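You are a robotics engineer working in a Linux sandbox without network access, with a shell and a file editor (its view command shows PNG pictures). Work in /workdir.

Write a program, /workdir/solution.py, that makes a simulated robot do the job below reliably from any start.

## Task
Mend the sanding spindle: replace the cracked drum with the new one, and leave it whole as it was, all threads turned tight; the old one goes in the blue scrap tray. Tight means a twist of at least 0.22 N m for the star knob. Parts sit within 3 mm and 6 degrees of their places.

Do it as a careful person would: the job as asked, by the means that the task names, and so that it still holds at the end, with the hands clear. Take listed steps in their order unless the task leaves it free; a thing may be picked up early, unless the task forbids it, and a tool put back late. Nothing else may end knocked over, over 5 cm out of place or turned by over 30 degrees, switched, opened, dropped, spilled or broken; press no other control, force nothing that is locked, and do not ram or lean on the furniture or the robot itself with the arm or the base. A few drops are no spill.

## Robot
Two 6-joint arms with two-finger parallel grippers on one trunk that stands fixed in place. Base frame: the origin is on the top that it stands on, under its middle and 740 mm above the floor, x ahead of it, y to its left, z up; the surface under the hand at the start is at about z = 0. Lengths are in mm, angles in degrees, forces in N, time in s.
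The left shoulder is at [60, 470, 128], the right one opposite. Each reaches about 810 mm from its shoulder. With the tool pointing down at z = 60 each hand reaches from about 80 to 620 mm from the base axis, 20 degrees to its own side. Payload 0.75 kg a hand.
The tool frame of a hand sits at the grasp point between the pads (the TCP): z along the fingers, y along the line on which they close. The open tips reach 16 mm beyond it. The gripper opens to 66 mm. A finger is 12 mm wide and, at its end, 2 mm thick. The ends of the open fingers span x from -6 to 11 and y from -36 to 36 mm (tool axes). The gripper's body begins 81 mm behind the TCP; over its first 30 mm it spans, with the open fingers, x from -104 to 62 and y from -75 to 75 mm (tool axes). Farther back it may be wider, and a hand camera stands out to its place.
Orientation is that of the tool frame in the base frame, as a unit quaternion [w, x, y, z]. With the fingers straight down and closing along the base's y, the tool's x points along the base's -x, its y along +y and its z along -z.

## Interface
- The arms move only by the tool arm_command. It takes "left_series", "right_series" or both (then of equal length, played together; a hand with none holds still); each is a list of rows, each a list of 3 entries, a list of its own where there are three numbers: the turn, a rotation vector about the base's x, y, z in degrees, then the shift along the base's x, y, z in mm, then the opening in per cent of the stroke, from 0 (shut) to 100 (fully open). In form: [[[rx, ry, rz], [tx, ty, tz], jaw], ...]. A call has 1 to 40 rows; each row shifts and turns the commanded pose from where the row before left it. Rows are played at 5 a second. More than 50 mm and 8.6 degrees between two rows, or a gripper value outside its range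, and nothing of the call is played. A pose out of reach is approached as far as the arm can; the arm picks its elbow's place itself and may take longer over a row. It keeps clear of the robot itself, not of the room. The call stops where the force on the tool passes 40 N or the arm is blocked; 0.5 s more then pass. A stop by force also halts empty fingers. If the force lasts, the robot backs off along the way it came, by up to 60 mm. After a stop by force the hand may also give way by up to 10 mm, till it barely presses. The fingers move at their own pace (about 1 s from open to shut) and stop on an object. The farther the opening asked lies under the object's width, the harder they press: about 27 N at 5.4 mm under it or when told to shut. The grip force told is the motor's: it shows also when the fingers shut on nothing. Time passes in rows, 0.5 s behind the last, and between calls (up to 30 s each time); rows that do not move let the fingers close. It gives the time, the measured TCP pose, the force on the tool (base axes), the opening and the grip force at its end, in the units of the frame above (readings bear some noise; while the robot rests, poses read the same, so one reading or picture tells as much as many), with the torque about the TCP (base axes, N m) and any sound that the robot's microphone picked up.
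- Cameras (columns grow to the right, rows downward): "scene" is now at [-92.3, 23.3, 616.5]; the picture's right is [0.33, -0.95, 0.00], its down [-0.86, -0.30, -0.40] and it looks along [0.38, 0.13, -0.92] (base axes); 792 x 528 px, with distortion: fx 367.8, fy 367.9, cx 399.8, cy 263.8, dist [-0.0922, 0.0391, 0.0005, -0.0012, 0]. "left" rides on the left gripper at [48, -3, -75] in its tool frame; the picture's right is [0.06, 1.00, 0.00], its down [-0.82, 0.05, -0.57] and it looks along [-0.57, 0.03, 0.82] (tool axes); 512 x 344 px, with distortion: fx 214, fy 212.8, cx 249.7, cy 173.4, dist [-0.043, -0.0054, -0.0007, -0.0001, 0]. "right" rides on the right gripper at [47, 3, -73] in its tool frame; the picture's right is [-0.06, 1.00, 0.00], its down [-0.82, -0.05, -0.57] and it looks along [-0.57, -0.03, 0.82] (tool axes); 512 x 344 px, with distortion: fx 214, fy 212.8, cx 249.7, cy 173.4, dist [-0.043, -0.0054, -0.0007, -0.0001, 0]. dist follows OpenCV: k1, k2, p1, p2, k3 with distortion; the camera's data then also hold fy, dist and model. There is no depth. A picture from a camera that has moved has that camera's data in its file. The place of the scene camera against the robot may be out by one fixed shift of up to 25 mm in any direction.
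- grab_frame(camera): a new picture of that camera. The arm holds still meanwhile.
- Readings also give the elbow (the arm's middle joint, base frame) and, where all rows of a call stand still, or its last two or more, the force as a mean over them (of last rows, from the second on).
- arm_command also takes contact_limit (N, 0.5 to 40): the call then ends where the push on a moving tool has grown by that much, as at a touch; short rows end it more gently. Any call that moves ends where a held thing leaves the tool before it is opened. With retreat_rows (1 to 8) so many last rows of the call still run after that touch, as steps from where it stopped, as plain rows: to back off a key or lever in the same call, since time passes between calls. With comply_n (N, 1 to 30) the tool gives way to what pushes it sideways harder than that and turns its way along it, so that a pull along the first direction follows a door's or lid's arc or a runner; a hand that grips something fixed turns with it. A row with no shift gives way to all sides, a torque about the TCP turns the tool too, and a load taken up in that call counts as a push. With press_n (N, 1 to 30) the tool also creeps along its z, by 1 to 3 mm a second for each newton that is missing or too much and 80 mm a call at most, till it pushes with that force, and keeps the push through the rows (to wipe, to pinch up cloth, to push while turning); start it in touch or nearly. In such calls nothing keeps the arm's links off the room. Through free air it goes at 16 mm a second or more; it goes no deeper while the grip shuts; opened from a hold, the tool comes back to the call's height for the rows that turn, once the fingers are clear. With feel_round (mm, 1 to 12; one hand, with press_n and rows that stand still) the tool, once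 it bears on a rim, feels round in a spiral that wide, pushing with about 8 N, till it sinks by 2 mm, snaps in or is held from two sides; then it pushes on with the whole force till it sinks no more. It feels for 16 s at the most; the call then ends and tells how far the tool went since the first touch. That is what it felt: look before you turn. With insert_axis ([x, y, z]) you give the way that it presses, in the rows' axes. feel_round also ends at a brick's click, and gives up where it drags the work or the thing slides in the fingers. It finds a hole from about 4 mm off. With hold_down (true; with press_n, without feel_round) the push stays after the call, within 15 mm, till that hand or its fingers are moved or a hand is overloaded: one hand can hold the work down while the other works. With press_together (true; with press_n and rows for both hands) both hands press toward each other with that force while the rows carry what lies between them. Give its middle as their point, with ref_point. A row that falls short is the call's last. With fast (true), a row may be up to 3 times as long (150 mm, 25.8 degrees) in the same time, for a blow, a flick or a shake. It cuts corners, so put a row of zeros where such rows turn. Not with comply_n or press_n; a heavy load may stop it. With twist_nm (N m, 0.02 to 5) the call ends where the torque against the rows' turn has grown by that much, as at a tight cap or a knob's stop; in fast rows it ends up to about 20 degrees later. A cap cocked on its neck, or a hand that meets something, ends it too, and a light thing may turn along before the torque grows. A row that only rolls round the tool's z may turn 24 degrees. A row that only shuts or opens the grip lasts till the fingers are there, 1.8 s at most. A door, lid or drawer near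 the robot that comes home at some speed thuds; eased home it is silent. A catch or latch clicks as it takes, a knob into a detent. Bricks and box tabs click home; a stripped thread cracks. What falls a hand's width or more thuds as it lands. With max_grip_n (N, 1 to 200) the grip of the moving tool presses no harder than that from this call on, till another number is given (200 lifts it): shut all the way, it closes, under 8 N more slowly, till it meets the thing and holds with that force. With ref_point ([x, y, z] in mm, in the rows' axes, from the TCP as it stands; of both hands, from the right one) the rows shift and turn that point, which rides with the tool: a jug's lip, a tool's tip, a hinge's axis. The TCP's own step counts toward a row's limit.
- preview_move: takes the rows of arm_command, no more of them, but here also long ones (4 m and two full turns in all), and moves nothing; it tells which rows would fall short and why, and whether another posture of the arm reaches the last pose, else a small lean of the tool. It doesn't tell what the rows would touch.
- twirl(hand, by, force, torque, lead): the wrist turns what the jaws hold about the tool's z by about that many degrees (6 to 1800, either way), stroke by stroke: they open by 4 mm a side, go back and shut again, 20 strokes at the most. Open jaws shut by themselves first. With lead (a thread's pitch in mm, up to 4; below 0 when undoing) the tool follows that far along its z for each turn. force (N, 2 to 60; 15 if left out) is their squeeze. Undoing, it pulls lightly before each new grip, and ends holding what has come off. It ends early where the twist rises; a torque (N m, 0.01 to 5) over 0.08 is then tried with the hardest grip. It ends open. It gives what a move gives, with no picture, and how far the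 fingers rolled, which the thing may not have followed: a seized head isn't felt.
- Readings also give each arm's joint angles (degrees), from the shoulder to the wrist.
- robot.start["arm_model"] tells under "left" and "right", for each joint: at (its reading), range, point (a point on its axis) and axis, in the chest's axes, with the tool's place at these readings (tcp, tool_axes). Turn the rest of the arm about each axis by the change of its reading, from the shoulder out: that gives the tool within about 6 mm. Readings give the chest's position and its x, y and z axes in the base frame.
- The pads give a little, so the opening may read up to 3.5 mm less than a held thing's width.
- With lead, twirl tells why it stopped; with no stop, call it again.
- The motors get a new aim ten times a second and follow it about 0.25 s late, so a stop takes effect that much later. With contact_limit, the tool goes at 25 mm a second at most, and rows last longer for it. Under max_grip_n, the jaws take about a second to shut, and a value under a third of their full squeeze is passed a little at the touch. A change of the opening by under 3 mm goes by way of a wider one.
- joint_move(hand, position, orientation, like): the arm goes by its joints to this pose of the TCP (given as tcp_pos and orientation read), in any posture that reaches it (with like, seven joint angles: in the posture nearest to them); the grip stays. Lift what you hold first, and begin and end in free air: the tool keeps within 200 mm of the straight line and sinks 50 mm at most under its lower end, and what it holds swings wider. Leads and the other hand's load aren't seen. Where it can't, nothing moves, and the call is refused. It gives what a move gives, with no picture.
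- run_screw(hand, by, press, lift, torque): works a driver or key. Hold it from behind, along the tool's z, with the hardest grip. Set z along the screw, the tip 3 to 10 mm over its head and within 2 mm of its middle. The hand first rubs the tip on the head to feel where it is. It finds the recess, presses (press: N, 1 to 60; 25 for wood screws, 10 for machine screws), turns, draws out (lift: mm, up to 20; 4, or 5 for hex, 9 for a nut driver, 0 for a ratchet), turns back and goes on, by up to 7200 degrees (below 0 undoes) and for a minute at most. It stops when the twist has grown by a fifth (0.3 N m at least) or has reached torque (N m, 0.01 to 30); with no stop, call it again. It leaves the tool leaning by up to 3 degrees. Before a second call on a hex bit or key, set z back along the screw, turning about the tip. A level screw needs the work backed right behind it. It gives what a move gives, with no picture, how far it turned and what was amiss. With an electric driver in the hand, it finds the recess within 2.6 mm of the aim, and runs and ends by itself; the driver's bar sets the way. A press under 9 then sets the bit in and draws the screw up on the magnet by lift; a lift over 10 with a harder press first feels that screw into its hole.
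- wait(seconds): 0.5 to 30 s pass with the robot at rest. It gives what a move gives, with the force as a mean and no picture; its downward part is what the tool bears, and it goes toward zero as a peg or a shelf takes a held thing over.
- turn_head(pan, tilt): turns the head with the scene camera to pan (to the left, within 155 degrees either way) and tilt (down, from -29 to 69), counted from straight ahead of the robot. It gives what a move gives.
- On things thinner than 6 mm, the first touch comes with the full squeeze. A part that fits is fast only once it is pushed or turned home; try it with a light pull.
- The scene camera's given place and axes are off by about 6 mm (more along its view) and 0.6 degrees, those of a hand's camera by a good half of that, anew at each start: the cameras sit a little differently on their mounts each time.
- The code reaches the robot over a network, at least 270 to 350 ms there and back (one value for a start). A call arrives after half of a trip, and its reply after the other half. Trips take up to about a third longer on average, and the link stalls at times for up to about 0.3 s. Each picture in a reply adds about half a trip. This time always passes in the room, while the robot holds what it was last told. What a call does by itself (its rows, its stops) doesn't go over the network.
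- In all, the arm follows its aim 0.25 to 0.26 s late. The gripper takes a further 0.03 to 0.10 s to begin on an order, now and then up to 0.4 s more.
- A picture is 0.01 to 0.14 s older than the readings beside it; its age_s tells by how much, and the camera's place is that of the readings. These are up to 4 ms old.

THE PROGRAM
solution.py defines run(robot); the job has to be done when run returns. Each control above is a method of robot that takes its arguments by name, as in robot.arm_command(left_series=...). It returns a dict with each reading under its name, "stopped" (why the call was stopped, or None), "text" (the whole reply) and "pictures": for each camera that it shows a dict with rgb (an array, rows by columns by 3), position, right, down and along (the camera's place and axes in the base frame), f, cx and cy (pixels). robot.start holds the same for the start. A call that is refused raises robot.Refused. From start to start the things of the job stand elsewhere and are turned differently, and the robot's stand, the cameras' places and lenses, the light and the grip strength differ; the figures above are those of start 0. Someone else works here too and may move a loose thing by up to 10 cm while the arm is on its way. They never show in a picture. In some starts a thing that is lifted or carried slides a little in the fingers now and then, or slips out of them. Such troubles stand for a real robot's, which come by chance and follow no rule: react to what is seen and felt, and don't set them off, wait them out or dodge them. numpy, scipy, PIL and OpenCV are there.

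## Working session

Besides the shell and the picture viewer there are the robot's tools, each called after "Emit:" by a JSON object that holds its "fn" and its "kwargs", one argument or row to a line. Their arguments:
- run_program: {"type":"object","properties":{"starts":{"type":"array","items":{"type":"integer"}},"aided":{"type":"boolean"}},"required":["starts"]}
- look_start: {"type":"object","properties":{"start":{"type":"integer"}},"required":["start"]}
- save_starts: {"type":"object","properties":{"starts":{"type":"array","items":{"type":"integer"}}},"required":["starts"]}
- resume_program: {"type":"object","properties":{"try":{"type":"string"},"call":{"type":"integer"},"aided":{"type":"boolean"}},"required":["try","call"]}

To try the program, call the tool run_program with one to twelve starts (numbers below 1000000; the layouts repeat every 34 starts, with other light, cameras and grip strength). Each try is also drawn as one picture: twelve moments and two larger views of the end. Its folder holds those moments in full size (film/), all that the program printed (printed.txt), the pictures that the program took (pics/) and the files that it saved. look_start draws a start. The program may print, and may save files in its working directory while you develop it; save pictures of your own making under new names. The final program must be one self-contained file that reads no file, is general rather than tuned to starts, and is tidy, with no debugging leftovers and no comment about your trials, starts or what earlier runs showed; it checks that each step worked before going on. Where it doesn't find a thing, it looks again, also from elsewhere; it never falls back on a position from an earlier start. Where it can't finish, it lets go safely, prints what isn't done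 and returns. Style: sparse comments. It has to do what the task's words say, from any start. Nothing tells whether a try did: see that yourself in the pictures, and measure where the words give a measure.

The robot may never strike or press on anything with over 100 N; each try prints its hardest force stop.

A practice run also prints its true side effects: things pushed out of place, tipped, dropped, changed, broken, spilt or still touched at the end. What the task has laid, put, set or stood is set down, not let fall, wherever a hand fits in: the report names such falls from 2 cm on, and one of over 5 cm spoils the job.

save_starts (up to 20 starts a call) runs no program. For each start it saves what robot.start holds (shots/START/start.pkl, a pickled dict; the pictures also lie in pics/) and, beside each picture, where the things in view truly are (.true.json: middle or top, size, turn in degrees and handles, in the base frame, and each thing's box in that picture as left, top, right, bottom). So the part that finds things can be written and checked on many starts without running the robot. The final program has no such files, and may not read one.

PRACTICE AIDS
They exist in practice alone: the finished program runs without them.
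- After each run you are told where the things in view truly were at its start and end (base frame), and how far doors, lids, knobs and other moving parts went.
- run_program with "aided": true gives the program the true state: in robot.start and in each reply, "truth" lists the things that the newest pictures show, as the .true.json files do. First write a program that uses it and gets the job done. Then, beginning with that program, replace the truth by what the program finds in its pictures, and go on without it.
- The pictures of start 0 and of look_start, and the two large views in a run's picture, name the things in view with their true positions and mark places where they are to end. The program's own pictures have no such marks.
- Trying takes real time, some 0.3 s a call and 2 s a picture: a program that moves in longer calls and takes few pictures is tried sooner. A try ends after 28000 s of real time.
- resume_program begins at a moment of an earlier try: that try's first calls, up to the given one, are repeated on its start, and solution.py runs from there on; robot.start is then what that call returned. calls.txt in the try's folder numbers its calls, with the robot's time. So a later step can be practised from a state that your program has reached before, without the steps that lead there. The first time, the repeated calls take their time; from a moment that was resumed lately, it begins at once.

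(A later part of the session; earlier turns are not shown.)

```bash
cd /workdir && cat src/c_job.py
```

```text
ORDER = [NEW_DRUM, SLEEVE, WASHER, KNOB]
LEAD, THREAD_START = 1.5 / 360, 120.
ROLL = 140.
TWIST, LEAST_TWIST = .42, .32


class Job:
    """stack holds the parts on the spindle from below, places the poses of loose ones (None: not known),
    failed the grasps that have not worked."""

    def __init__(self, robot):
        self.robot = robot
        self.arms = self.left, self.right = Arm(self, 'left'), Arm(self, 'right')
        self.plate = self.tray = self.page = None
        self.stack, self.places = [OLD_DRUM, SLEEVE, WASHER, KNOB], {NEW_DRUM: None}
        self.knob_height, self.twist, self.failed = KNOB.seat, 0., []

    def call(self, name, **arguments):
        reply = getattr(self.robot, name)(**arguments)
        if 'left_tcp_pos' in reply:
            for arm in self.arms:
                arm.note(reply)
        return reply

    def on_axis(self, z):
        return self.plate[:3, 3] + z * UP

    # Looking

    def scene(self, pan=0, tilt=69):
        self.call('turn_head', pan=pan, tilt=tilt)
        view = View(self.call('grab_frame', camera='scene')['pictures']['scene'])
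        view.white = view.table_colour()
        view.on_plate = self.plate is not None and fit_plate(view, self.plate, (.5, 15))
        return view

    def survey(self):
        for pan, tilt in ((0, 69), (-20, 62), (20, 62), (0, 50)):
            view = self.scene(pan, tilt)
            self.plate = find_plate(view) if self.plate is None else self.plate
            if self.plate is not None:
                self.tray = find_tray(view) if self.tray is None else self.tray
                self.page = find_leaflet(view) if self.page is None else self.page
                self.update(view, NEW_DRUM)
                if self.tray is not None and self.page is not None:
                    return
        if self.plate is None or self.tray is None:
            raise Unfinished(f'the {"spindle" if self.plate is None else "scrap tray"} was not found')

    def view_tray(self):
        for pan in (0, 20 * np.sign(self.tray[1, 3])):
            view = self.scene(pan)
            tray = find_tray(view)
            if tray is not None:
                self.tray = tray
                break
        return view

    def ground(self, points):
        """The height of what things would stand on at these points."""
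        level = np.zeros(len(points))
        for T, half, top in ((self.plate, PLATE_HALF, PLATE_TOP), (self.tray, TRAY_HALF, TRAY_FLOOR)):
            if T is not None:
                level[(abs(apply(inv(T), points)[:, :2]) < half).all(1)] = top
        return level

    def hidden(self, eye, points):
        """Whether the points lie behind the leaflet, whose print looks like the parts."""
        if self.page is None:
            return np.zeros(len(points), bool)
        eye, points = apply(inv(self.page), eye), apply(inv(self.page), points)
        hit = eye + (points - eye) * (eye[0] / (eye[0] - points[:, :1] + 1e-9))
        return (points[:, 0] * eye[0] < 0) & (abs(hit[:, 1]) < PAGE_HALF + 5) & (hit[:, 2] < PAGE_HEIGHT)

    def possible(self, view, points, level, near):
        """Whether a loose part that rests on this level can have its middle at these points."""
        flat = points[:, :2]
        ok = (flat > TABLE[0]).all(1) & (flat < TABLE[1]).all(1) & (self.ground(points) == level)
        ok &= (unit(view.eye - points)[:, 2] > .45) & ~self.hidden(view.eye, points)
        for centre, radius in [(self.plate[:2, 3], 32), (0, 62)] + [(arm.shoulder[:2], 105) for arm in self.arms]:
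            ok &= norm(flat - centre, axis=1) > radius
        return ok if near is None else ok & (norm(flat - near[:2], axis=1) < 130)

    def locate(self, view, part, near=None):
        """The pose of a part that stands or lies loose in this view, or None."""
        stride, margin, least = (2, 21, .25) if part is WASHER else (3, 1, .5)
        mask = ndimage.binary_fill_holes(ndimage.maximum_filter(view.shows(part) > least, margin))
        pixels = np.argwhere(mask[::stride, ::stride])[:, ::-1] * stride
        along = (part.rim + part.height) / 2
        ways = [([np.eye(3)], along, [.3, .3, .1, 5, 5, 1.5], 0)]
        if part.height > 30:
            ways.append(([lying(yaw) for yaw in range(0, 180, 15)], part.radius, [8, .3, .1, 1.5, 5, 5], -.06))
        best, found = .9 if part is OLD_DRUM else 1.33, None
        for attitudes, rise, spread, odds in ways if len(pixels) else ():
            score, guess = .6, None
            for level in (0, TRAY_FLOOR, PLATE_TOP):
                middles = view.on_level(pixels, level + rise)
                middles = middles[self.possible(view, middles, level, near)]
                for R in attitudes if len(middles) else ():
                    feet = middles - along * R[:, 2]
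                    scores = odds + match(view, part, feet, R[:, 2])
                    if scores.max() > score:
                        score, guess = scores.max(), pose(R, feet[scores.argmax()])
            if guess is not None:
                fit, quality = fit_part(view, part, guess, guess, spread)
                self.note('locate', part.name, fit[:3, 3], fit[:3, 2], score, quality)  #DEV
                if score + quality > best:
                    best, found = score + quality, fit
        return found

    def middle(self, part):
        return apply(self.places[part], part.height / 2 * UP)

    def scrapped(self):
        return self.places.get(OLD_DRUM) is not None and \
            (abs(apply(inv(self.tray), self.middle(OLD_DRUM))) < [*TRAY_HALF - 12, 50]).all()

    def update(self, view, wanted=None):
        """Notes where loose parts are now (only the wanted one if the view is inexact); tells whether it shows."""
        seen = False
        for part, place in self.places.items():
            if view.on_plate or part is wanted:
                found = self.locate(view, part, None if place is None else self.middle(part))
                if found is not None:
                    self.places[part], seen = found, seen or part is wanted
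        return seen

    def on_spindle(self, view, part):
        """Whether the part's colour shows where it would sit. The washer mirrors, but it hides the drum."""
        if part is WASHER:
            return SLEEVE in self.stack and not self.on_spindle(view, self.stack[0])
        if part is SLEEVE:
            dx, dy, _ = view.eye - self.on_axis(0)
            around = part.radius * heading(np.degrees(np.arctan2(dy, dx)) + np.arange(-40, 41, 10))
            points = np.concatenate([self.on_axis(z) + around for z in (55, 65, 75)])
        else:
            points = self.on_axis(part.seat + part.height) + 12.5 * heading(np.arange(0, 360, 15.))
        share = view.sample(view.tint(part.tint), view.project(points)).mean()
        self.note('on_spindle', part.name, share)  #DEV
        return share > .5

    def overlook(self, arm):
        """A view of the spindle from the empty hand."""
        self.withdraw(self.other(arm))
        arm.travel(tool_at(self.on_axis(CRUISE) + [-20, 60 * arm.side, 0], -30 * arm.side))
        arm.grip(OPEN)
        return arm.fix()

    def search(self, part):
        """Looks for a part on the spindle, with the head, then with the hands from several places."""
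        if self.on_spindle(self.overlook(self.hand_for(part)), part):
            self.stack.append(part)
            del self.places[part]
            return
        for arm in self.arms:
            self.withdraw(arm)
        for pan, tilt in ((0, 69), (-35, 69), (35, 69)):
            if self.update(self.scene(pan, tilt), part):
                return
        for arm in (self.right, self.left):
            self.withdraw(self.other(arm))
            for x, y, yaw in ((180, 40, 0), (200, 200, 0), (200, 200, 90), (200, 200, 180),
                              (260, 330, 0), (260, 330, -60)):
                arm.travel(tool_at([x, y * arm.side, 220], -yaw * arm.side))
                if self.update(arm.fix(), part):
                    return
        raise Unfinished(f'the {part.name} was not found')

    def inspect(self, arm):
        """Measures how the held part sits in the fingers: as before, slid down, or swung."""
        view, part = arm.fix(), arm.part
        tip, sag, slide = (1, 8, 14) if part.height > 30 else (.2, 3, 7)
        fits = []
        for odds, drop, spread in ((.05, 0, [tip, 2 * tip, .1, 1.5, .7, 2]),
                                   (0, sag, [tip, 2 * tip, .1, 2.5, .7, slide]),
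                                   (-.15, 0, [1, 9, .1, 4, .7, 4])):
            found, quality = fit_near(view, part, arm.load @ pose(p=-drop * UP), spread)
            fits.append((odds + quality + match(view, part, found[:3, 3], found[:3, 2]), found))
        merit, found = max(fits, key=lambda fit: fit[0])
        self.note('inspect', part.name, offset(np.eye(4), inv(arm.load) @ found), ' '.join(f'{f[0]:.2f}' for f in fits), merit / 2.1)  #DEV
        if merit > 1.05:
            arm.held = inv(arm.tool) @ found

    # Planning

    def other(self, arm):
        return self.left if arm is self.right else self.right

    def hand_for(self, part):
        """The arm on the tray's side takes the cracked drum, the other one all else."""
        near_tray = self.left if self.tray[1, 3] > self.plate[1, 3] else self.right
        return near_tray if part is OLD_DRUM else self.other(near_tray)

    def clearance(self, points, but=None):
        """How far the points are from everything that stands on the table."""
        posts = [((0, 0), 30, 900), ((0, 0), 56, 45)]
        if but != 'spindle':
            posts.append((self.plate[:2, 3], 24 if self.stack else 15, 145 if KNOB in self.stack else 126))
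        for arm in self.arms:
            posts += [(arm.shoulder[:2], 103, 25), (arm.shoulder[:2], 75, 190)]
        for part, T in self.places.items():
            if T is not None and part is not but:
                ends = apply(T, np.outer([.2, .5, .8], part.height * UP))
                top = part.height if T[2, 2] > .9 else 2 * part.radius
                posts += [(end[:2], part.radius + 2, top + self.ground(ends)[1]) for end in ends]
        gaps = [np.maximum(norm(points[:, :2] - centre, axis=1) - radius, points[:, 2] - top)
                for centre, radius, top in posts]
        gaps.append(np.maximum((abs(apply(inv(self.plate), points)[:, :2]) - PLATE_HALF).max(1),
                               points[:, 2] - PLATE_TOP + 8))
        wall = abs((abs(apply(inv(self.tray), points)[:, :2]) - TRAY_HALF + 2).max(1)) - 2
        gaps.append(np.maximum(wall, points[:, 2] - TRAY_TOP))
        if self.page is not None:
            q = apply(inv(self.page), points)
            gaps.append(np.max([-q[:, 0], abs(q[:, 1]) - PAGE_HALF, q[:, 2] - PAGE_HEIGHT], 0))
        return np.min(gaps, 0)

    def choose(self, arm, options, but=None):
        """The cheapest of the (cost, tool pose) options that is free and in reach, or None."""
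        ranked = []
        for cost, T in options:
            stretch = max(arm.stretch(T), arm.stretch(overhead(T)))
            if stretch < REACH:
                gap = min(self.clearance(apply(T, np.r_[FINGERS, HAND]), but).min(), apply(T, HAND)[:, 2].min() + 5)
                failures = sum(norm(apply(T, FINGERS) - apply(F, FINGERS), axis=1).max() < 40 for F in self.failed)
                if gap > 3:
                    ranked.append((cost + 3 * max(0, 25 - gap) + 2 * max(0, stretch - 560) + 100 * failures, T))
        for _, T in sorted(ranked, key=lambda option: option[0])[:40]:
            if arm.can_pass(*arm.route(T)):
                return T
        return None

    def yaws(self, point):
        """Yaws with their cost: least where the hand's camera faces the plate."""
        dx, dy = self.plate[:2, 3] - point[:2]
        liked = np.degrees(np.arctan2(dy, dx)) if np.hypot(dx, dy) > 30 else 0
        return [(.1 * abs(wrap(yaw - liked)), yaw) for yaw in range(-180, 180, 10)]

    def grasps(self, part, place, slants=(45, 30, 15, 0)):
        """Options for taking a part. One that lies is best taken at a slant, so that it can be stood up."""
        if place[2, 2] > .9:
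            point = apply(place, part.grasp * UP)
            leans = (0, 15, -15, 25, -25, 35, -35) if part.height > 30 else (0, 12, -12, 24, -24)
            options = [(cost + 3 * abs(lean) + 20 * (lean < 0), tool_at(point, yaw, lean))
                       for lean in leans for cost, yaw in self.yaws(point)]
        else:
            along = np.degrees(np.arctan2(place[1, 2], place[0, 2]))
            options = [(20 * (way > 0) - 4 * slant + off,
                        tool_at(apply(place, (part.height / 2 + off * end) * UP) + 2 * UP,
                                along + 180 * (end != way), slant * way))
                       for end in (1, -1) for way in (1, -1) for slant in slants for off in (12, 24)]
        return [(cost, T @ pose(p=-3 * X)) for cost, T in options]

    def holds(self, arm, foot):
        """Options for holding the part in the hand upright, with its foot there."""
        return [(cost, pose(turn(yaw * UP), foot) @ inv(arm.held)) for cost, yaw in self.yaws(foot)]

    def beds(self, arm, spots):
        """Options for laying the held part down such that it can be taken at a slant."""
        part = arm.part
        for spot in spots if part.height > 30 else ():
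            for yaw in range(0, 360, 30):
                for roll in (0, 180):
                    place = pose(lying(yaw, roll), spot + part.radius * UP) @ pose(p=-part.height / 2 * UP)
                    T = place @ inv(arm.held)
                    if T[2, 2] < -.6 and self.choose(arm, self.grasps(part, place, [45])) is not None:
                        yield [(0, T)]

    def free_spots(self, arm):
        """Places on the bare table, best first, with room for the hand and in reach of the arm to come."""
        spots = grid(np.arange(40, 281, 12), np.arange(-420, 421, 12), [0])
        away = norm(spots - self.plate[:3, 3], axis=1)
        merit = np.minimum(self.clearance(spots), 65) - .08 * away - 100 * (self.ground(spots) > 0) \
            - np.maximum(0, 165 - norm(spots, axis=1)) - .5 * np.maximum(0, 165 - away)
        for hand in (arm, self.hand_for(arm.part)):
            reach = norm(spots[:, :2] - hand.shoulder[:2], axis=1)
            merit -= .5 * np.maximum(0, 215 - reach) + .4 * np.maximum(0, reach - 480)
        return spots[np.argsort(-merit)[:60:5]]

    # Handling

    def withdraw(self, arm):
        if norm(offset(arm.tool, arm.rest)[3:]) > 25:
            arm.travel(arm.rest)
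        if not arm.part:
            arm.grip(OPEN)

    def assign(self, part, place, but):
        """The arm that is to take a part, and its grasp."""
        for arm in (self.hand_for(part), self.other(self.hand_for(part))):
            self.withdraw(self.other(arm))
            if not arm.fixed:
                self.overlook(arm)
            T = self.choose(arm, self.grasps(part, place), but)
            if T is not None:
                return arm, T
        raise Unfinished(f'the {part.name} is out of reach')

    def centre_over(self, arm, goal):
        """Brings the tool to rest at the goal, checked against the plate."""
        arm.travel(goal, settle=True)
        for _ in range(3):
            arm.fix()
            miss = offset(arm.tool, goal)
            if norm(miss[3:5]) < 1.5 and abs(miss[5]) < 4 and norm(miss[:3]) < 1.3:
                break
            arm.move(goal, settle=True)

    @staticmethod
    def close_on(arm, part):
        arm.grip(0)
        if not -5 < arm.width - 2 * part.radius < 4:
            raise Setback(f'the fingers missed the {part.name}')

    @staticmethod
    def release(arm):
        arm.part = None
        arm.grip(OPEN)

    def take_off(self, part):
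        """Lifts the outermost part off the spindle."""
        place = pose(p=self.on_axis(part.seat))
        arm, T = self.assign(part, place, 'spindle')
        self.centre_over(arm, raised(T, STUD_TOP + 26 - T[2, 3]))
        if arm.lower(T) > 4:
            raise Setback(f'the fingers did not get down to the {part.name}')
        self.close_on(arm, part)
        self.stack.remove(part)
        arm.take(part, place)
        arm.rise(arm.tool[2, 3] + STUD_TOP + 18 - part.seat)

    def pick(self, part):
        """Takes a loose part, looking at it again on the way."""
        place = self.places[part]
        arm, T = self.assign(part, place, part)
        self.failed.append(T)
        upright = place[2, 2] > .9
        top = place[2, 3] + (part.height if upright else part.radius)
        for height, settle in ((CRUISE - 30, False), (top + 32, True)):
            hover = T if upright else tool_at(T[:3, 3], arm.split(T)[5])
            arm.travel(raised(hover, height - T[2, 3]), settle)
            before = self.middle(part)
            if not self.update(arm.fix(), part):
                self.places[part] = None
                raise Setback(f'the {part.name} is no longer where it was')
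            moved = self.middle(part) - before
            if norm(moved[:2]) > 14 or abs(self.places[part][:3, 2] @ place[:3, 2]) < .98:
                return
            T = nudge(T, np.r_[0, 0, 0, moved])
        if not upright or norm(offset(arm.tool, T)[3:5]) > 1.5:
            arm.move(raised(T, height - T[2, 3]), settle=True)
        if arm.lower(T) > 6:
            raise Setback(f'the fingers did not get down to the {part.name}')
        self.close_on(arm, part)
        self.failed.clear()
        arm.take(part, self.places.pop(part))
        arm.rise(arm.tool[2, 3] + 25)

    def set_down(self, arm, choices):
        """Sets the held part down by the first set of options that will do; tells whether there is one."""
        part = arm.part
        T = next((T for T in (self.choose(arm, options) for options in choices) if T is not None), None)
        if T is None:
            return False
        place = T @ arm.held
        arm.travel(raised(T, 45))
        self.inspect(arm)
        T = place @ inv(arm.held)
        arm.move(raised(T, 30), step=8)
        if abs(arm.lower(T, 25)) > 20:
            arm.rise(T[2, 3] + 50)
            raise Setback(f'the {part.name} found no ground')
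        self.places[part] = pose(place[:3, :3], [*arm.load[:2, 3], place[2, 3]])
        self.release(arm)
        arm.rise(place[2, 3] + part.height + 40)
        self.update(arm.fix(), part)
        return True

    def park(self, arm):
        spots = self.free_spots(arm)
        return self.set_down(arm, (self.holds(arm, spot) for spot in spots)) \
            or self.set_down(arm, self.beds(arm, spots))

    def scrap(self, arm):
        if norm((arm.tool - self.tray)[:2, 3]) < 130:
            self.withdraw(arm)
        self.view_tray()
        return self.set_down(arm, (self.holds(arm, apply(self.tray, [0, y, TRAY_FLOOR])) for y in (0, -25, 25)))

    def present(self, arm, place):
        """Brings the held part to rest at this pose, by what the camera shows."""
        arm.travel(raised(place, 30) @ inv(arm.held))
        self.inspect(arm)
        for _ in range(6):
            arm.move(place @ inv(arm.held), settle=True)
            self.inspect(arm)
            miss = offset(arm.load, place)
            self.note('present', miss)  #DEV
            if norm(miss[3:5]) < 1.2 and norm(miss[:2]) < 1.2 and miss[5] < 8:
                break

    def put_on(self, arm):
        """Slides the held part down the spindle; tells whether the arm can get it there."""
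        part = arm.part
        z = THREAD_START if part is KNOB else part.seat
        if arm.held[2, 2] > (-.99 if part is KNOB else -.93) or part is KNOB and arm is not self.hand_for(KNOB):
            return False
        options = self.holds(arm, self.on_axis(STUD_TOP + 44))
        if part is KNOB:
            options = [(-cost, T) for cost, T in options]
        T = self.choose(arm, options, 'spindle')
        if T is None:
            return False
        seat = raised(T @ arm.held, z - STUD_TOP - 44)
        self.present(arm, raised(seat, STUD_TOP + 14 - z))
        short = arm.lower(seat @ inv(arm.held), 15)
        self.note('down', short)  #DEV
        if short > 4:
            self.inspect(arm)
        if arm.load[2, 3] > z + 4:
            arm.play([np.zeros(6)] * 3, press_n=8, feel_round=4)
            short = arm.lower(seat @ inv(arm.held), 15)
            self.note('down', short)  #DEV
            if short > 8:
                arm.rise(T[2, 3])
                raise Setback(f'the {part.name} did not go on')
        self.peek(arm)  #DEV
        if part is KNOB and not self.start_thread(arm):
            arm.rise(T[2, 3])
            raise Setback('the thread did not catch')
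        self.release(arm)
        self.stack.append(part)
        arm.rise(STUD_TOP + 30)
        if not self.on_spindle(self.overlook(arm), part):
            self.places[self.stack.pop()] = None
            raise Setback(f'the {part.name} is not on the spindle')
        return True

    def deliver(self, arm):
        """Takes the held part where it belongs now, or else stands it on the table."""
        self.inspect(arm)
        if norm((arm.load - self.plate)[:2, 3]) < 30:
            arm.rise(arm.tool[2, 3] + STUD_TOP + 8 - arm.load[2, 3])
        due = self.stack + [arm.part] == ORDER[:len(self.stack) + 1]
        if not (arm.part is OLD_DRUM and self.scrap(arm) or due and self.put_on(arm) or self.park(arm)):
            raise Unfinished(f'there is no place for the {arm.part.name}')

    # The thread

    def knob_grasp(self, arm, roll):
        """The tool round the knob, with the wrist rolled that far from its middle."""
        point = self.on_axis(self.knob_height + KNOB.grasp + 2)
        return tool_at(point, arm.azimuth(point) + roll)

    def reach_knob(self, roll):
        arm = self.hand_for(KNOB)
        self.overlook(arm)
        self.centre_over(arm, tool_at(self.on_axis(STUD_TOP + 44), 0))
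        T = self.knob_grasp(arm, roll)
        arm.move(raised(T, STUD_TOP + 44 - T[2, 3]))
        return arm

    def grip_knob(self, arm, roll):
        """Rolls the open hand back and takes a new hold of the knob."""
        T = self.knob_grasp(arm, roll)
        arm.grip(88)
        arm.roll(arm.split(T)[5] - arm.split(arm.tool)[5])
        if norm(offset(arm.tool, T)[3:]) > 3.5:
            arm.move(T, step=10, settle=True)
        self.close_on(arm, KNOB)

    def turn_knob(self, arm, roll, **options):
        """Rolls the wrist that far from its middle, following the thread; tells whether it was stopped."""
        start = arm.split(arm.tool)[5]
        angle = arm.split(self.knob_grasp(arm, roll))[5] - start
        stopped = arm.roll(angle, LEAD * angle, **options)
        self.knob_height = np.clip(self.knob_height + LEAD * (arm.split(arm.tool)[5] - start), KNOB.seat, THREAD_START)
        self.peek(arm)  #DEV
        return stopped

    @staticmethod
    def comes_up(arm):
        """Whether the gripped knob follows a light pull."""
        before = arm.tool[2, 3]
        arm.shift(16 * UP, 4)
        if arm.tool[2, 3] > before + 4:
            return True
        arm.shift(-16 * UP)
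        return False

    def unscrew(self):
        arm = self.reach_knob(-ROLL)
        for _ in range(14):
            self.grip_knob(arm, -ROLL)
            self.turn_knob(arm, ROLL, **(dict(twist_nm=.45) if self.knob_height > THREAD_START - 2 else {}))
            if self.knob_height > THREAD_START - .5:
                below = arm.tool[:3, 3] - self.on_axis(THREAD_START)
                if self.comes_up(arm):
                    self.stack.remove(KNOB)
                    self.knob_height = THREAD_START
                    arm.take(KNOB, pose(p=arm.tool[:3, 3] - below))
                    arm.rise(arm.tool[2, 3] + 20)
                    return
        raise Unfinished('the star knob does not come off')

    def start_thread(self, arm):
        """Turns the knob onto the stud under a light push; tells whether the thread has caught."""
        arm.shift(-7 * UP)
        self.turn_knob(arm, -ROLL, rate=15, twist_nm=.45)
        arm.shift(7 * UP)
        if self.comes_up(arm):
            self.knob_height = THREAD_START
        return self.knob_height < THREAD_START

    def tighten(self):
        """Screws the knob down and winds it up in small steps."""
        arm = self.reach_knob(ROLL)
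        for _ in range(14):
            self.grip_knob(arm, ROLL)
            if self.knob_height > THREAD_START - .3:
                if not self.start_thread(arm):
                    arm.lower(self.knob_grasp(arm, -ROLL), 10)
            elif self.turn_knob(arm, 15 - ROLL, rate=10, twist_nm=.2):
                twists = []
                while len(twists) < 14 and max(twists, default=0) < TWIST:
                    arm.roll(-3)
                    twists.append(arm.moment[2])
                self.note('twists', np.array(twists) * 100, self.knob_height)  #DEV
                self.peek(arm)  #DEV
                if max(twists) > LEAST_TWIST:
                    arm.grip(OPEN)
                    arm.rise(STUD_TOP + 44)
                    self.check_knob(arm)
                    self.twist = max(twists)
                    return
        raise Unfinished('the star knob does not get tight')

    def check_knob(self, arm):
        """A knob that is tight before it is down clamps nothing."""
        view = self.overlook(arm)
        found, quality = fit_near(view, KNOB, pose(p=self.on_axis(KNOB.seat)), [.3, .3, .1, .5, .5, 4])
        self.note('knob', found[:3, 3] - self.on_axis(KNOB.seat), quality, self.knob_height)  #DEV
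        if view.on_plate and quality > .5 and found[2, 3] > KNOB.seat + 4:
            raise Unfinished('the star knob is tight, but not down on its seat')

    # The whole job

    def finish(self):
        """Takes the hands away and tells whether the cracked drum still shows in the tray."""
        for arm in self.arms:
            self.withdraw(arm)
        if not self.update(self.view_tray(), OLD_DRUM):
            self.places[OLD_DRUM] = None
        return self.scrapped()

    def step(self):
        """Does what comes next, and tells whether the job is done."""
        holding = [arm for arm in self.arms if arm.part]
        lost = [part for part, place in self.places.items() if place is None]
        if holding:
            self.deliver(holding[0])
        elif lost:
            self.search(lost[0])
        elif self.stack != ORDER[:len(self.stack)] and self.stack[-1] is KNOB:
            self.unscrew()
        elif self.stack != ORDER[:len(self.stack)]:
            self.take_off(self.stack[-1])
        elif not self.scrapped():
            self.pick(OLD_DRUM)
        elif self.stack != ORDER:
            self.pick(ORDER[len(self.stack)])
        elif not self.twist:
            self.tighten()
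        else:
            return self.finish()
        return False

    def work(self):
        for arm in self.arms:
            arm.calibrate()
        self.survey()
        setbacks = 0
        for _ in range(80):
            try:
                if self.step():
                    return
            except (Setback, self.robot.Refused) as setback:
                print(f'Setback: {setback}.')
                self.note('SETBACK', setback)  #DEV
                setbacks += 1
                if setbacks > 12:
                    break
                for arm in self.arms:
                    arm.aim = arm.read.copy()
                    if not arm.part:
                        arm.grip(OPEN)
        raise Unfinished('too many steps failed')

    def let_go(self, arm):
        """Stands down what the hand holds, if need be right under it, and takes the hand away."""
        if arm.part:
            with suppress(Setback, self.robot.Refused):
                self.park(arm)
        if arm.part:
            arm.lower(raised(arm.tool, 20 - arm.tool[2, 3]))
        self.release(arm)
        self.withdraw(arm)

    def undone(self):
        missing = [f'the {part.name} is not in its place' for k, part in enumerate(ORDER)
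                   if self.stack[:k + 1] != ORDER[:k + 1]]
        return ['the cracked drum is not in the tray'] * (not self.scrapped()) + missing \
            + ['the star knob is not tightened'] * (not self.twist)


def run(robot):
    job = Job(robot)
    try:
        job.work()
        print(f'Done: new drum fitted, cracked drum in the tray, star knob tightened to {job.twist:.2f} N m.')
    except (Unfinished, Setback, robot.Refused) as reason:
        for arm in job.arms:
            with suppress(Setback, robot.Refused):
                job.let_go(arm)
        print(f'Stopped, as {reason}. Not done: {"; ".join(job.undone())}.')
```

```bash
cd /workdir && cat src/a_vision.py
```

```text
"""Replaces the cracked drum of the sanding spindle. Lengths in mm, angles in degrees."""
from collections import namedtuple
from contextlib import suppress

import cv2
import numpy as np
from numpy.linalg import inv, norm
from scipy import ndimage
from scipy.spatial.transform import Rotation

X, Y, UP = np.eye(3)
DOWN = np.diag([-1., 1., -1.])

# rim: where the outline that shows begins; grasp: TCP over the foot; seat: the foot on the spindle.
Part = namedtuple('Part', 'name radius rim height grasp seat lobes tint')
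KNOB = Part('star knob', 17.9, 8, 24, 23, 111, 6, ((.25, 2), (-.25, .45), (.45, 9)))
WASHER = Part('clamp washer', 22, 13, 13, 21, 98, 0, ((.35, 2), (-.16, .04), (-.3, -.025)))
SLEEVE = Part('sanding sleeve', 21.3, 0, 79, 58, 22, 0, ((-1, .6), (.27, 9), (-.3, .45)))
OLD_DRUM = Part('cracked drum', 18.9, 0, 76, 56, 22, 0, ((.12, .95), (.055, .27), (.03, .35)))
NEW_DRUM = Part('new drum', 18.9, 0, 76, 56, 22, 0, ((-1, .42), (-.2, .17), (-.35, .2)))
BLACK = ((-1, .2), (-9, 9), (-9, 9))
RED = ((.12, .7), (.45, 9), (-.3, .4))
BLUE = ((.15, 1.2), (-2, -.25), (-2, -.3))
PANEL = ((.3, .75), (-.15, .05), (-.2, .02))

BORE = 7.
PLATE_HALF, PLATE_TOP, RING_RADIUS, STUD_TOP = np.array([72., 92.]), 18., 41.45, 124.
SCREWS = np.array([[60, 80, 0], [60, -80, 0], [-60, -80, 0], [-60, 80, 0.]]) + PLATE_TOP * UP
TRAY_HALF, TRAY_TOP, TRAY_FLOOR = np.array([55., 75.]), 35., 4.
PAGE_HALF, PAGE_HEIGHT, PAGE_LEAN = 210., 303., 29.
TABLE = np.array([[-50., -580.], [510., 580.]])


def unit(v):
    return v / (norm(v, axis=-1, keepdims=True) + 1e-12)


def wrap(angle):
    return (angle + 180) % 360 - 180


def turn(vector):
    return Rotation.from_rotvec(vector, degrees=True).as_matrix()


def rotvec(R):
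    return Rotation.from_matrix(R).as_rotvec(degrees=True)


def swing(a, b):
    """The shortest rotation vector that turns direction a into b."""
    axis = np.cross(a, b)
    return unit(axis) * np.degrees(np.arctan2(norm(axis), a @ b))


def pose(R=np.eye(3), p=(0, 0, 0)):
    T = np.eye(4)
    T[:3, :3], T[:3, 3] = R, p
    return T


def apply(T, points):
    return np.asarray(points, float) @ T[:3, :3].T + T[:3, 3]


def nudge(T, x):
    return pose(turn(x[:3]) @ T[:3, :3], T[:3, 3] + x[3:6])


def offset(A, B):
    """The nudge that takes A to B."""
    return np.r_[rotvec(B[:3, :3] @ A[:3, :3].T), B[:3, 3] - A[:3, 3]]


def raised(T, dz):
    return pose(T[:3, :3], T[:3, 3] + dz * UP)


def heading(degrees):
    a = np.radians(degrees)
    return np.stack([np.cos(a), np.sin(a), 0 * a], -1)


def lying(yaw, roll=0):
    """The attitude of a part that lies with its axis along this heading."""
    return turn(yaw * UP) @ turn(90 * Y) @ turn(roll * UP)


def grid(*axes):
    return np.stack(np.meshgrid(*axes, indexing='ij'), -1).reshape(-1, len(axes)).astype(float)


def solve(misfit, x, doubt, tolerance=1.):
    """Robust least squares; doubt is how far each unknown is expected to lie from zero."""
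    for _ in range(5):
        r = misfit(x)
        if not len(r):
            break
        J = np.stack([misfit(x + step) - r for step in 1e-3 * np.eye(len(x))], 1) / 1e-3
        weighted = J.T / (1 + (r / max(tolerance, 1.5 * np.median(abs(r)))) ** 2)
        x = x - np.linalg.solve(weighted @ J + np.diag(doubt ** -2.), weighted @ r + x / doubt ** 2)
    return x, misfit(x)


class View:
    """A picture with its camera. Colours are judged against the table's."""

    def __init__(self, picture):
        self.rgb = np.asarray(picture['rgb'])[..., :3].astype(np.float32)
        self.grey = self.rgb.mean(2)
        self.redness = (self.rgb[..., 0] - self.rgb[..., 1]) / (self.rgb[..., 0] + self.rgb[..., 1] + 20)
        u, _, v = np.linalg.svd(np.array([picture['right'], picture['down'], picture['along']], float).T)
        self.given = pose(u @ v, picture['position'])
        self.T = self.given.copy()
        self.K = np.array([[picture['f'], 0, picture['cx']],
                           [0, picture.get('fy', picture['f']), picture['cy']], [0, 0, 1.]])
        self.dist = np.array(picture.get('dist', [0] * 5), float)
        self.size = np.array(self.grey.shape[::-1])
        self.white, self.tints, self.on_plate = None, {}, False

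    @property
    def eye(self):
        return self.T[:3, 3]

    def project(self, points, T=None):
        T = self.T if T is None else T
        q = (np.asarray(points, float) - T[:3, 3]) @ T[:3, :3]
        depth = np.maximum(q[..., 2], 1e-3)
        x, y = q[..., 0] / depth, q[..., 1] / depth
        k1, k2, p1, p2, k3 = self.dist
        r = np.minimum(x * x + y * y, 3.2)
        gain = 1 + r * (k1 + r * (k2 + r * k3))
        u = x * gain + 2 * p1 * x * y + p2 * (r + 2 * x * x)
        v = y * gain + 2 * p2 * x * y + p1 * (r + 2 * y * y)
        return np.stack([self.K[0, 0] * u + self.K[0, 2], self.K[1, 1] * v + self.K[1, 2]], -1)

    def on_level(self, uv, z):
        flat = cv2.undistortPointsIter(np.asarray(uv, float).reshape(-1, 1, 2), self.K, self.dist,
                                       None, None, (3, 30, 1e-9)).reshape(-1, 2)
        rays = np.c_[flat, np.ones(len(flat))] @ self.T[:3, :3].T
        return self.eye + rays * (z - self.eye[2]) / np.minimum(rays[:, 2:], -1e-3)

    def inside(self, uv, margin=2):
        return ((uv >= margin) & (uv <= self.size - 1 - margin)).all(-1)

    def sample(self, image, uv, order=cv2.INTER_LINEAR):
        flat = np.clip(uv, -1e4, 1e4).astype(np.float32).reshape(-1, 2)
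        rows = np.pad(flat, ((0, -len(flat) % 1024), (0, 0))).reshape(-1, 1024, 2)
        values = cv2.remap(image, rows, None, order, borderMode=cv2.BORDER_REPLICATE)
        return values.reshape(-1, *image.shape[2:])[:len(flat)].reshape(*uv.shape[:-1], *image.shape[2:])

    def plan(self, image, centre, half, step):
        g = np.arange(-half, half + 1e-6, step)
        points = grid(g, g, [0]).reshape(len(g), len(g), 3) + centre
        uv = self.project(points)
        return self.sample(image, uv, cv2.INTER_CUBIC), points, self.inside(uv, 0)

    def table_colour(self):
        uv = self.project(grid(np.arange(-30, 300, 8), np.arange(-380, 380, 8), [0]))
        c = self.sample(self.rgb, uv[self.inside(uv)])
        return np.median(c[c.sum(1) > .7 * np.percentile(c.sum(1), 90)], 0)

    def tint(self, ranges):
        """How well each pixel meets the ranges of brightness, log(red/green) and log(green/blue)."""
        r, g, b = np.moveaxis((cv2.GaussianBlur(self.rgb, (0, 0), .7) + 4) / (self.white + 4), 2, 0)
        match = 1
        for value, (low, high), soft in zip((g, np.log(r / g), np.log(g / b)), ranges, (.1, .05, .04)):
            match = match * np.clip(.5 + np.minimum(value - low, high - value) / soft, 0, 1)
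        return match.astype(np.float32)

    def shows(self, part):
        """The part's colour, with the sleeve's black inside taken as its own."""
        if part not in self.tints:
            tint = self.tint(part.tint)
            if part is SLEEVE:
                within = cv2.morphologyEx(tint, cv2.MORPH_CLOSE, np.ones((121, 121), np.uint8))
                tint = np.maximum(tint, within * self.tint(BLACK))
            self.tints[part] = tint
        return self.tints[part]

    def normals(self, points, along, out, T=None):
        uv = self.project(points, T)
        n = unit((self.project(points + .1 * along, T) - uv)[:, ::-1] * [1, -1])
        return uv, n * np.sign((n * (self.project(points + .1 * out, T) - uv)).sum(1))[:, None]

    def edges(self, image, uv, normals, reach, weight=None):
        """The strongest step of the image along each normal, and its strength."""
        t = np.arange(-reach - 1.5, reach + 1.51, .25)
        line = uv[:, None] + normals[:, None] * t[:, None]
        slope = 4 * ndimage.gaussian_filter1d(self.sample(image, line, cv2.INTER_CUBIC), 3, axis=1, order=1)
        slope = norm(slope, axis=2) if image.ndim == 3 else slope
        peak = (slope >= np.roll(slope, 1, 1)) & (slope >= np.roll(slope, -1, 1))
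        merit = slope * peak
        if weight is not None:
            step = 2.5 * normals[:, None]
            merit = merit * (self.sample(weight, line - step) - self.sample(weight, line + step) > .4)
        i, k = np.arange(len(uv)), merit[:, 6:-6].argmax(1) + 6
        found = uv + normals * (t[k] + .25 * vertex(*(slope[i, k + d] for d in (-1, 0, 1))))[:, None]
        return found, merit[i, k] * self.inside(found, 3)


def vertex(a, b, c):
    return np.clip(.5 * (a - c) / np.minimum(a - 2 * b + c, -1e-9), -1, 1)


def disc(radius, half, step):
    g = np.arange(-half, half + 1e-6, step)
    return np.clip((radius - np.hypot(*np.meshgrid(g, g))) / step + .5, 0, 1).astype(np.float32)


def find_ring(view, centre, half):
    """The best place for the plate's red ring within half of centre, and its score."""
    red, points, seen = view.plan(view.redness, np.r_[centre[:2], PLATE_TOP], half + 56, 2)
    ring, beyond = disc(41, 56, 2) - disc(29, 56, 2), disc(56, 56, 2) - disc(46, 56, 2)
    mask = (np.clip((red - .12) / .1, 0, 1) * seen).astype(np.float32)
    score = cv2.filter2D(mask, -1, ring / ring.sum() - beyond / beyond.sum())[28:-28, 28:-28]
    i, j = np.unravel_index(score.argmax(), score.shape)
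    return points[i + 28, j + 28], score[i, j]


def find_screws(view, places, reach):
    """The indices and pixels of the screw heads that show near the given places."""
    head = ndimage.gaussian_filter(1 - .6 * disc(5, 9, .5) + .3 * disc(2, 9, .5), 1.5)
    indices, pixels = [], []
    for k, place in enumerate(places):
        grey, points, seen = view.plan(view.grey, place, reach + 9, .5)
        score = cv2.matchTemplate(grey, head, cv2.TM_CCOEFF_NORMED)
        score[~ndimage.minimum_filter(seen, 23)[18:-18, 18:-18]] = -1
        i, j = np.unravel_index(score.argmax(), score.shape)
        if score[i, j] > .7 and 0 < min(i, j) and max(i, j) < len(score) - 1 \
                and score[i - 1:i + 2, j - 1:j + 2].min() > 0:
            shift = [vertex(*score[i - 1:i + 2, j]), vertex(*score[i, j - 1:j + 2]), 0]
            indices.append(k)
            pixels.append(view.project(points[i + 18, j + 18] + .5 * np.array(shift)))
    return indices, np.reshape(pixels, (-1, 2))


def fit_plate(view, plate, spread):
    """Corrects the camera's pose by the plate's ring and screws; spread is the pose's doubt before."""
    before, centre = view.T.copy(), apply(plate, PLATE_TOP * UP)
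    seen, score = find_ring(view, centre, max(12, 2 * spread[1]))
    if score < .2:
        return False
    view.T[:3, 3] += centre - seen
    out = heading(np.arange(0, 360, 5.))
    ring, screws = centre + RING_RADIUS * out, apply(plate, SCREWS)
    for reach, screw_reach in ((6, 12), (3, 10), (2, 4)):
        uv, n = view.normals(ring, np.cross(UP, out), out)
        edge, strength = view.edges(-view.redness, uv, n, reach)
        ok = (strength > .02) & (view.sample(view.redness, edge - 2.5 * n) > .15) \
            & (view.sample(view.redness, edge + 2.5 * n) < .15) & (view.sample(view.grey, edge + 3 * n) > 60)
        which, pixels = find_screws(view, screws, screw_reach)

        def misfit(x):
            T = nudge(before, x)
            return np.r_[((view.project(ring, T) - edge) * n).sum(1)[ok] / .5,
                         (view.project(screws[which], T) - pixels).ravel() / .25]
        x, rest = solve(misfit, offset(before, view.T), np.repeat(spread, 3), 3 * reach)
        view.T = nudge(before, x)
    good = ok.sum() >= (24 if which else 40) and (spread[0] < 1 or len(which) > 1) and np.median(abs(rest)) < 1
    if not good:
        view.T = before
    return good


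def fit_mount(view, given):
    """The hand camera's pose in the tool frame, from the outline of the open fingers."""
    points, along, out = [], [], []
    sides = (([8.94, 33, 16], [-9.96, 0, 0], [0, -1, 0], np.linspace(.25, .75, 6)),
             ([-1.02, 33, 16], [-5.13, 0, -30], [0, -1, 0], np.linspace(.1, 1, 12)),
             ([8.94, 34.31, 16], [5.85, 13.55, -30], [1, 0, 1], np.linspace(.08, .8, 12)))
    for mirror in (np.array([1., -1, 1]), np.ones(3)):
        for start, run, normal, shares in sides:
            points += [(start + share * np.array(run)) * mirror for share in shares]
            along += [unit(run * mirror)] * len(shares)
            out += [normal * mirror] * len(shares)
    points, along, out = np.array(points), np.array(along), np.array(out)
    T, dark = given.copy(), np.clip(view.grey, 0, 90)
    shifts = grid(*[np.arange(-13.2, 13.3, 1.2)] * 3)
    uv, n = view.project(points - shifts[:, None], T), view.normals(points, along, out, T)[1]
    T[:3, 3] += shifts[(view.sample(dark, uv + 2 * n) - view.sample(dark, uv - 2 * n)).mean(1).argmax()]
    for reach in (4, 3, 2):
        uv, n = view.normals(points, along, out, T)
        edge, strength = view.edges(view.grey, uv, n, reach)
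        ok = (strength > 8) & (view.sample(view.grey, edge - 2.5 * n) < 70) \
            & (view.sample(view.grey, edge + 2.5 * n) > 90)

        def misfit(x):
            return ((view.project(points - x, given) - edge) * n).sum(1)[ok] / .3
        T[:3, 3] = given[:3, 3] + solve(misfit, (T - given)[:3, 3], np.full(3, 4.), 1.5)[0]
    return T, ok.mean()


def outline(eye, part, foot, axis, arcs, sides):
    """Points of a part's silhouette, with their radial directions and the silhouette's course there."""
    foot, axis = foot[..., None, :], axis[..., None, :]
    rise = ((eye - foot) * axis).sum(-1, keepdims=True)
    across = eye - foot - rise * axis
    front = unit(across)
    limit = np.arccos(np.minimum(part.radius / (norm(across, axis=-1, keepdims=True) + 1e-9), 1))
    k = ((np.arange(arcs) + .5) / arcs * 2 - 1)[:, None]
    near, far, flank = limit * k, np.pi + (np.pi - limit) * k, limit * np.repeat([1, -1], sides)[:, None]
    angle = np.concatenate([np.where(rise > part.rim, near, far), np.where(rise < part.height, near, far), flank], -2)
    share = np.r_[np.zeros(arcs), np.ones(arcs), np.tile((np.arange(sides) + .5) / sides, 2)][:, None]
    # Seen end on, only the nearer end shows.
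    angle = np.where(limit > 0, angle, np.linspace(0, 2 * np.pi, len(share), endpoint=False)[:, None])
    share = np.where(limit > 0, share, rise > 0)
    radial = np.cos(angle) * front + np.sin(angle) * np.cross(axis, front)
    points = foot + part.radius * radial + axis * (part.rim + share * (part.height - part.rim))
    return points, radial, np.where(share % 1 > 0, axis, np.cross(axis, radial))


def colour_score(view, part, feet, axes):
    """For each pose: the part's colour just inside its outline less that just outside."""
    tint = view.shows(part)
    uv = view.project(outline(view.eye, part, feet, axes, 7, 3 if part.height > 30 else 0)[0])
    spoke = uv - uv.mean(-2, keepdims=True)
    inner = view.sample(tint, uv - .12 * spoke) + view.sample(tint, uv - .35 * spoke)
    outer = view.sample(tint, uv + .08 * spoke + 2 * unit(spoke)) + view.sample(tint, uv + .3 * spoke)
    return ((inner - outer) * view.inside(uv)).mean(-1) / 2


def edge_score(view, part, feet, axes):
    """For each pose: how much of the outline lies on an edge of the picture."""
    uv = view.project(outline(view.eye, part, feet, axes, 14, 5 if part.height > 30 else 0)[0])
    step = 1.5 * unit(uv - uv.mean(-2, keepdims=True))
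    shade = np.log(cv2.GaussianBlur(view.rgb, (0, 0), .8) + 15)
    change = norm(view.sample(shade, uv + step) - view.sample(shade, uv - step), axis=-1)
    return (np.tanh(change / .2) * view.inside(uv)).mean(-1)


def washer_score(view, feet, axes):
    """For each pose: a rim and a hole with an even, grey face between them."""
    rim, hole = (edge_score(view, WASHER._replace(radius=r), feet, axes) for r in (WASHER.radius, BORE))
    uv = view.project(np.concatenate([outline(view.eye, WASHER._replace(radius=r), feet, axes, 6, 0)[0]
                                      for r in (11.5, 18)], -2))
    face = view.sample(view.grey, uv)
    even = np.clip(1.4 - 4 * face.std(-1) / (face.mean(-1) + 1), 0, 1)
    grey = np.minimum(1, .6 + view.sample(view.shows(WASHER), uv).mean(-1))
    return (.55 * rim + .45 * hole) * even * grey


def match(view, part, feet, axes):
    """For each pose: how much it looks like the part, from 0 to 1."""
    if part is WASHER:
        return washer_score(view, feet, axes)
    return .75 * colour_score(view, part, feet, axes) + .25 * edge_score(view, part, feet, axes)


def fit_part(view, part, T, prior, spread):
    """Refines the pose T of a part by its edges; spread is the doubt of prior, in prior's own axes.

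    Returns the pose and the share of the outline that agrees with it."""
    light = 255 * (view.rgb / 255) ** 2
    x = np.r_[offset(np.eye(4), inv(prior) @ T), 0, 0]
    doubt = np.r_[spread, [3 if part.lobes else .01] * 2]
    tolerance = 2 if part.lobes else 1
    for reach in (3, 2, 2) if part is WASHER else (5, 4, 2 + tolerance):
        T = prior @ nudge(np.eye(4), x)
        points, radial, along = outline(view.eye, part, T[:3, 3], T[:3, 2], 24, 12 if part.height > 30 else 0)
        if part is WASHER:
            hole = outline(view.eye, part._replace(radius=BORE), T[:3, 3], T[:3, 2], 8, 0)
            points, radial, along = (np.concatenate(pair) for pair in zip((points, radial, along), hole))
        local, spokes = apply(inv(T), points), radial @ T[:3, :3]
        angle = part.lobes * np.arctan2(spokes[:, 1], spokes[:, 0])
        wave = np.c_[np.cos(angle), np.sin(angle)]

        def placed(x):
            return apply(prior @ nudge(np.eye(4), x), local + spokes * (wave @ x[6:])[:, None])
        uv, n = view.normals(placed(x), along, points - apply(T, .5 * (part.rim + part.height) * UP))
        edge, strength = view.edges(light, uv, n, reach, None if part is WASHER else view.shows(part))
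        ok = strength > 1.5

        def misfit(x):
            return ((view.project(placed(x)) - edge) * n).sum(1)[ok] / .7
        x, rest = solve(misfit, x, doubt, tolerance)
    view.dbg = (edge[ok], uv, rest * .7, x)  #DEV
    return prior @ nudge(np.eye(4), x), (abs(rest) < 1.5 * tolerance).sum() / len(ok)


def fit_near(view, part, prior, spread):
    """Finds a part within about twice the spread of the prior pose."""
    def steps(doubt, step):
        return np.arange(-(2 * doubt // step), 2 * doubt // step + 1) * step
    tips = grid(steps(spread[0], 3), steps(spread[1], 3), [0])
    shifts = grid(steps(spread[3], 1.2), steps(spread[4], 1.2), steps(spread[5], 2))
    axes = np.repeat(turn(tips)[:, :, 2], len(shifts), 0)
    moves = np.c_[np.repeat(tips, len(shifts), 0), np.tile(shifts, (len(tips), 1))]
    feet = moves[:, 3:] + min(part.grasp, part.height - 5) * (UP - axes)
    score = match(view, part, apply(prior, feet), axes @ prior[:3, :3].T) - .007 * ((moves / spread) ** 2).sum(1)
    k = score.argmax()
    return fit_part(view, part, prior @ pose(turn(moves[k, :3]), feet[k]), prior, spread)


def blobs(mask, smallest):
    _, labels, stats, centres = cv2.connectedComponentsWithStats(mask.astype(np.uint8))
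    order = [k for k in np.argsort(-stats[:, 4]) if k and stats[k, 4] >= smallest]
    return [(labels == k, centres[k]) for k in order]


def find_plate(view):
    """The plate's pose; the camera's height is corrected by the plate's size."""
    before = view.T.copy()
    rings = [find_ring(view, centre, 60) for centre in grid(np.arange(60, 421, 120), np.arange(-360, 361, 120))]
    for centre, score in sorted(rings, key=lambda ring: -ring[1])[:4]:
        plates = [pose(turn(yaw * UP), centre * [1, 1, 0]) for yaw in range(-90, 90, 4)]
        plate = max(plates, key=lambda T: len(find_screws(view, apply(T, SCREWS), 7)[0]))
        which, pixels = find_screws(view, apply(plate, SCREWS), 7)
        if len(which) < 3:
            continue
        seen, model = (p[:, 0] + 1j * p[:, 1] for p in (view.on_level(pixels, PLATE_TOP), SCREWS[which]))
        plate[:3, :3] = turn(UP * np.angle(np.vdot(model - model.mean(), seen - seen.mean()), deg=True))
        if fit_plate(view, plate, (.5, 15)):
            shift = (before[:3, 3] - view.eye) * [1, 1, 0]
            plate[:3, 3] += shift
            view.T[:3, 3] += shift
            return plate
    return None


def find_tray(view):
    for mask, _ in blobs(view.tint(BLUE) > .5, 500)[:1]:
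        border = max(cv2.findContours(mask.astype(np.uint8), cv2.RETR_EXTERNAL, cv2.CHAIN_APPROX_NONE)[0], key=len)
        rim = view.on_level(border, .8 * TRAY_TOP)[:, :2].astype(np.float32)
        centre, sides, yaw = cv2.minAreaRect(rim)
        if (abs(np.sort(sides) - 2 * TRAY_HALF) < 25).all():
            return pose(turn(UP * (yaw + 90 * (sides[0] > sides[1]))), [*centre, 0])
    return None


def find_leaflet(view):
    """The page's frame (x into it, y to the left, z up along it), from the view from above printed on it."""
    def on_page(left, up):
        return np.c_[0 * left, left, up]
    around = heading(np.arange(0, 360, 15.))
    square = around / abs(around).max(1, keepdims=True)
    ring = on_page(24 * around[:, 0], 24 * around[:, 1])
    inner, outer = (on_page((65.5 + d) * square[:, 0], (52 + d) * square[:, 1]) for d in (-2.5, 2.5))
    red, panel, mark = view.tint(RED), view.tint(PANEL), np.array([0, -127, 67.])
    best, page = 1.2, None
    for _, centre in blobs(view.tint(KNOB.tint) > .5, 20):
        for yaw in range(-45, 46):
            R = turn(yaw * UP) @ turn(PAGE_LEAN * Y)
            T = pose(R, view.on_level(centre, (R @ mark)[2])[0] - R @ mark)
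            a, b, c = (view.sample(image, view.project(apply(T, mark + p))).mean()
                       for image, p in ((red, ring), (panel, inner), (panel, outer)))
            if a + b - c > best:
                best, page = a + b - c, T
    return page
```

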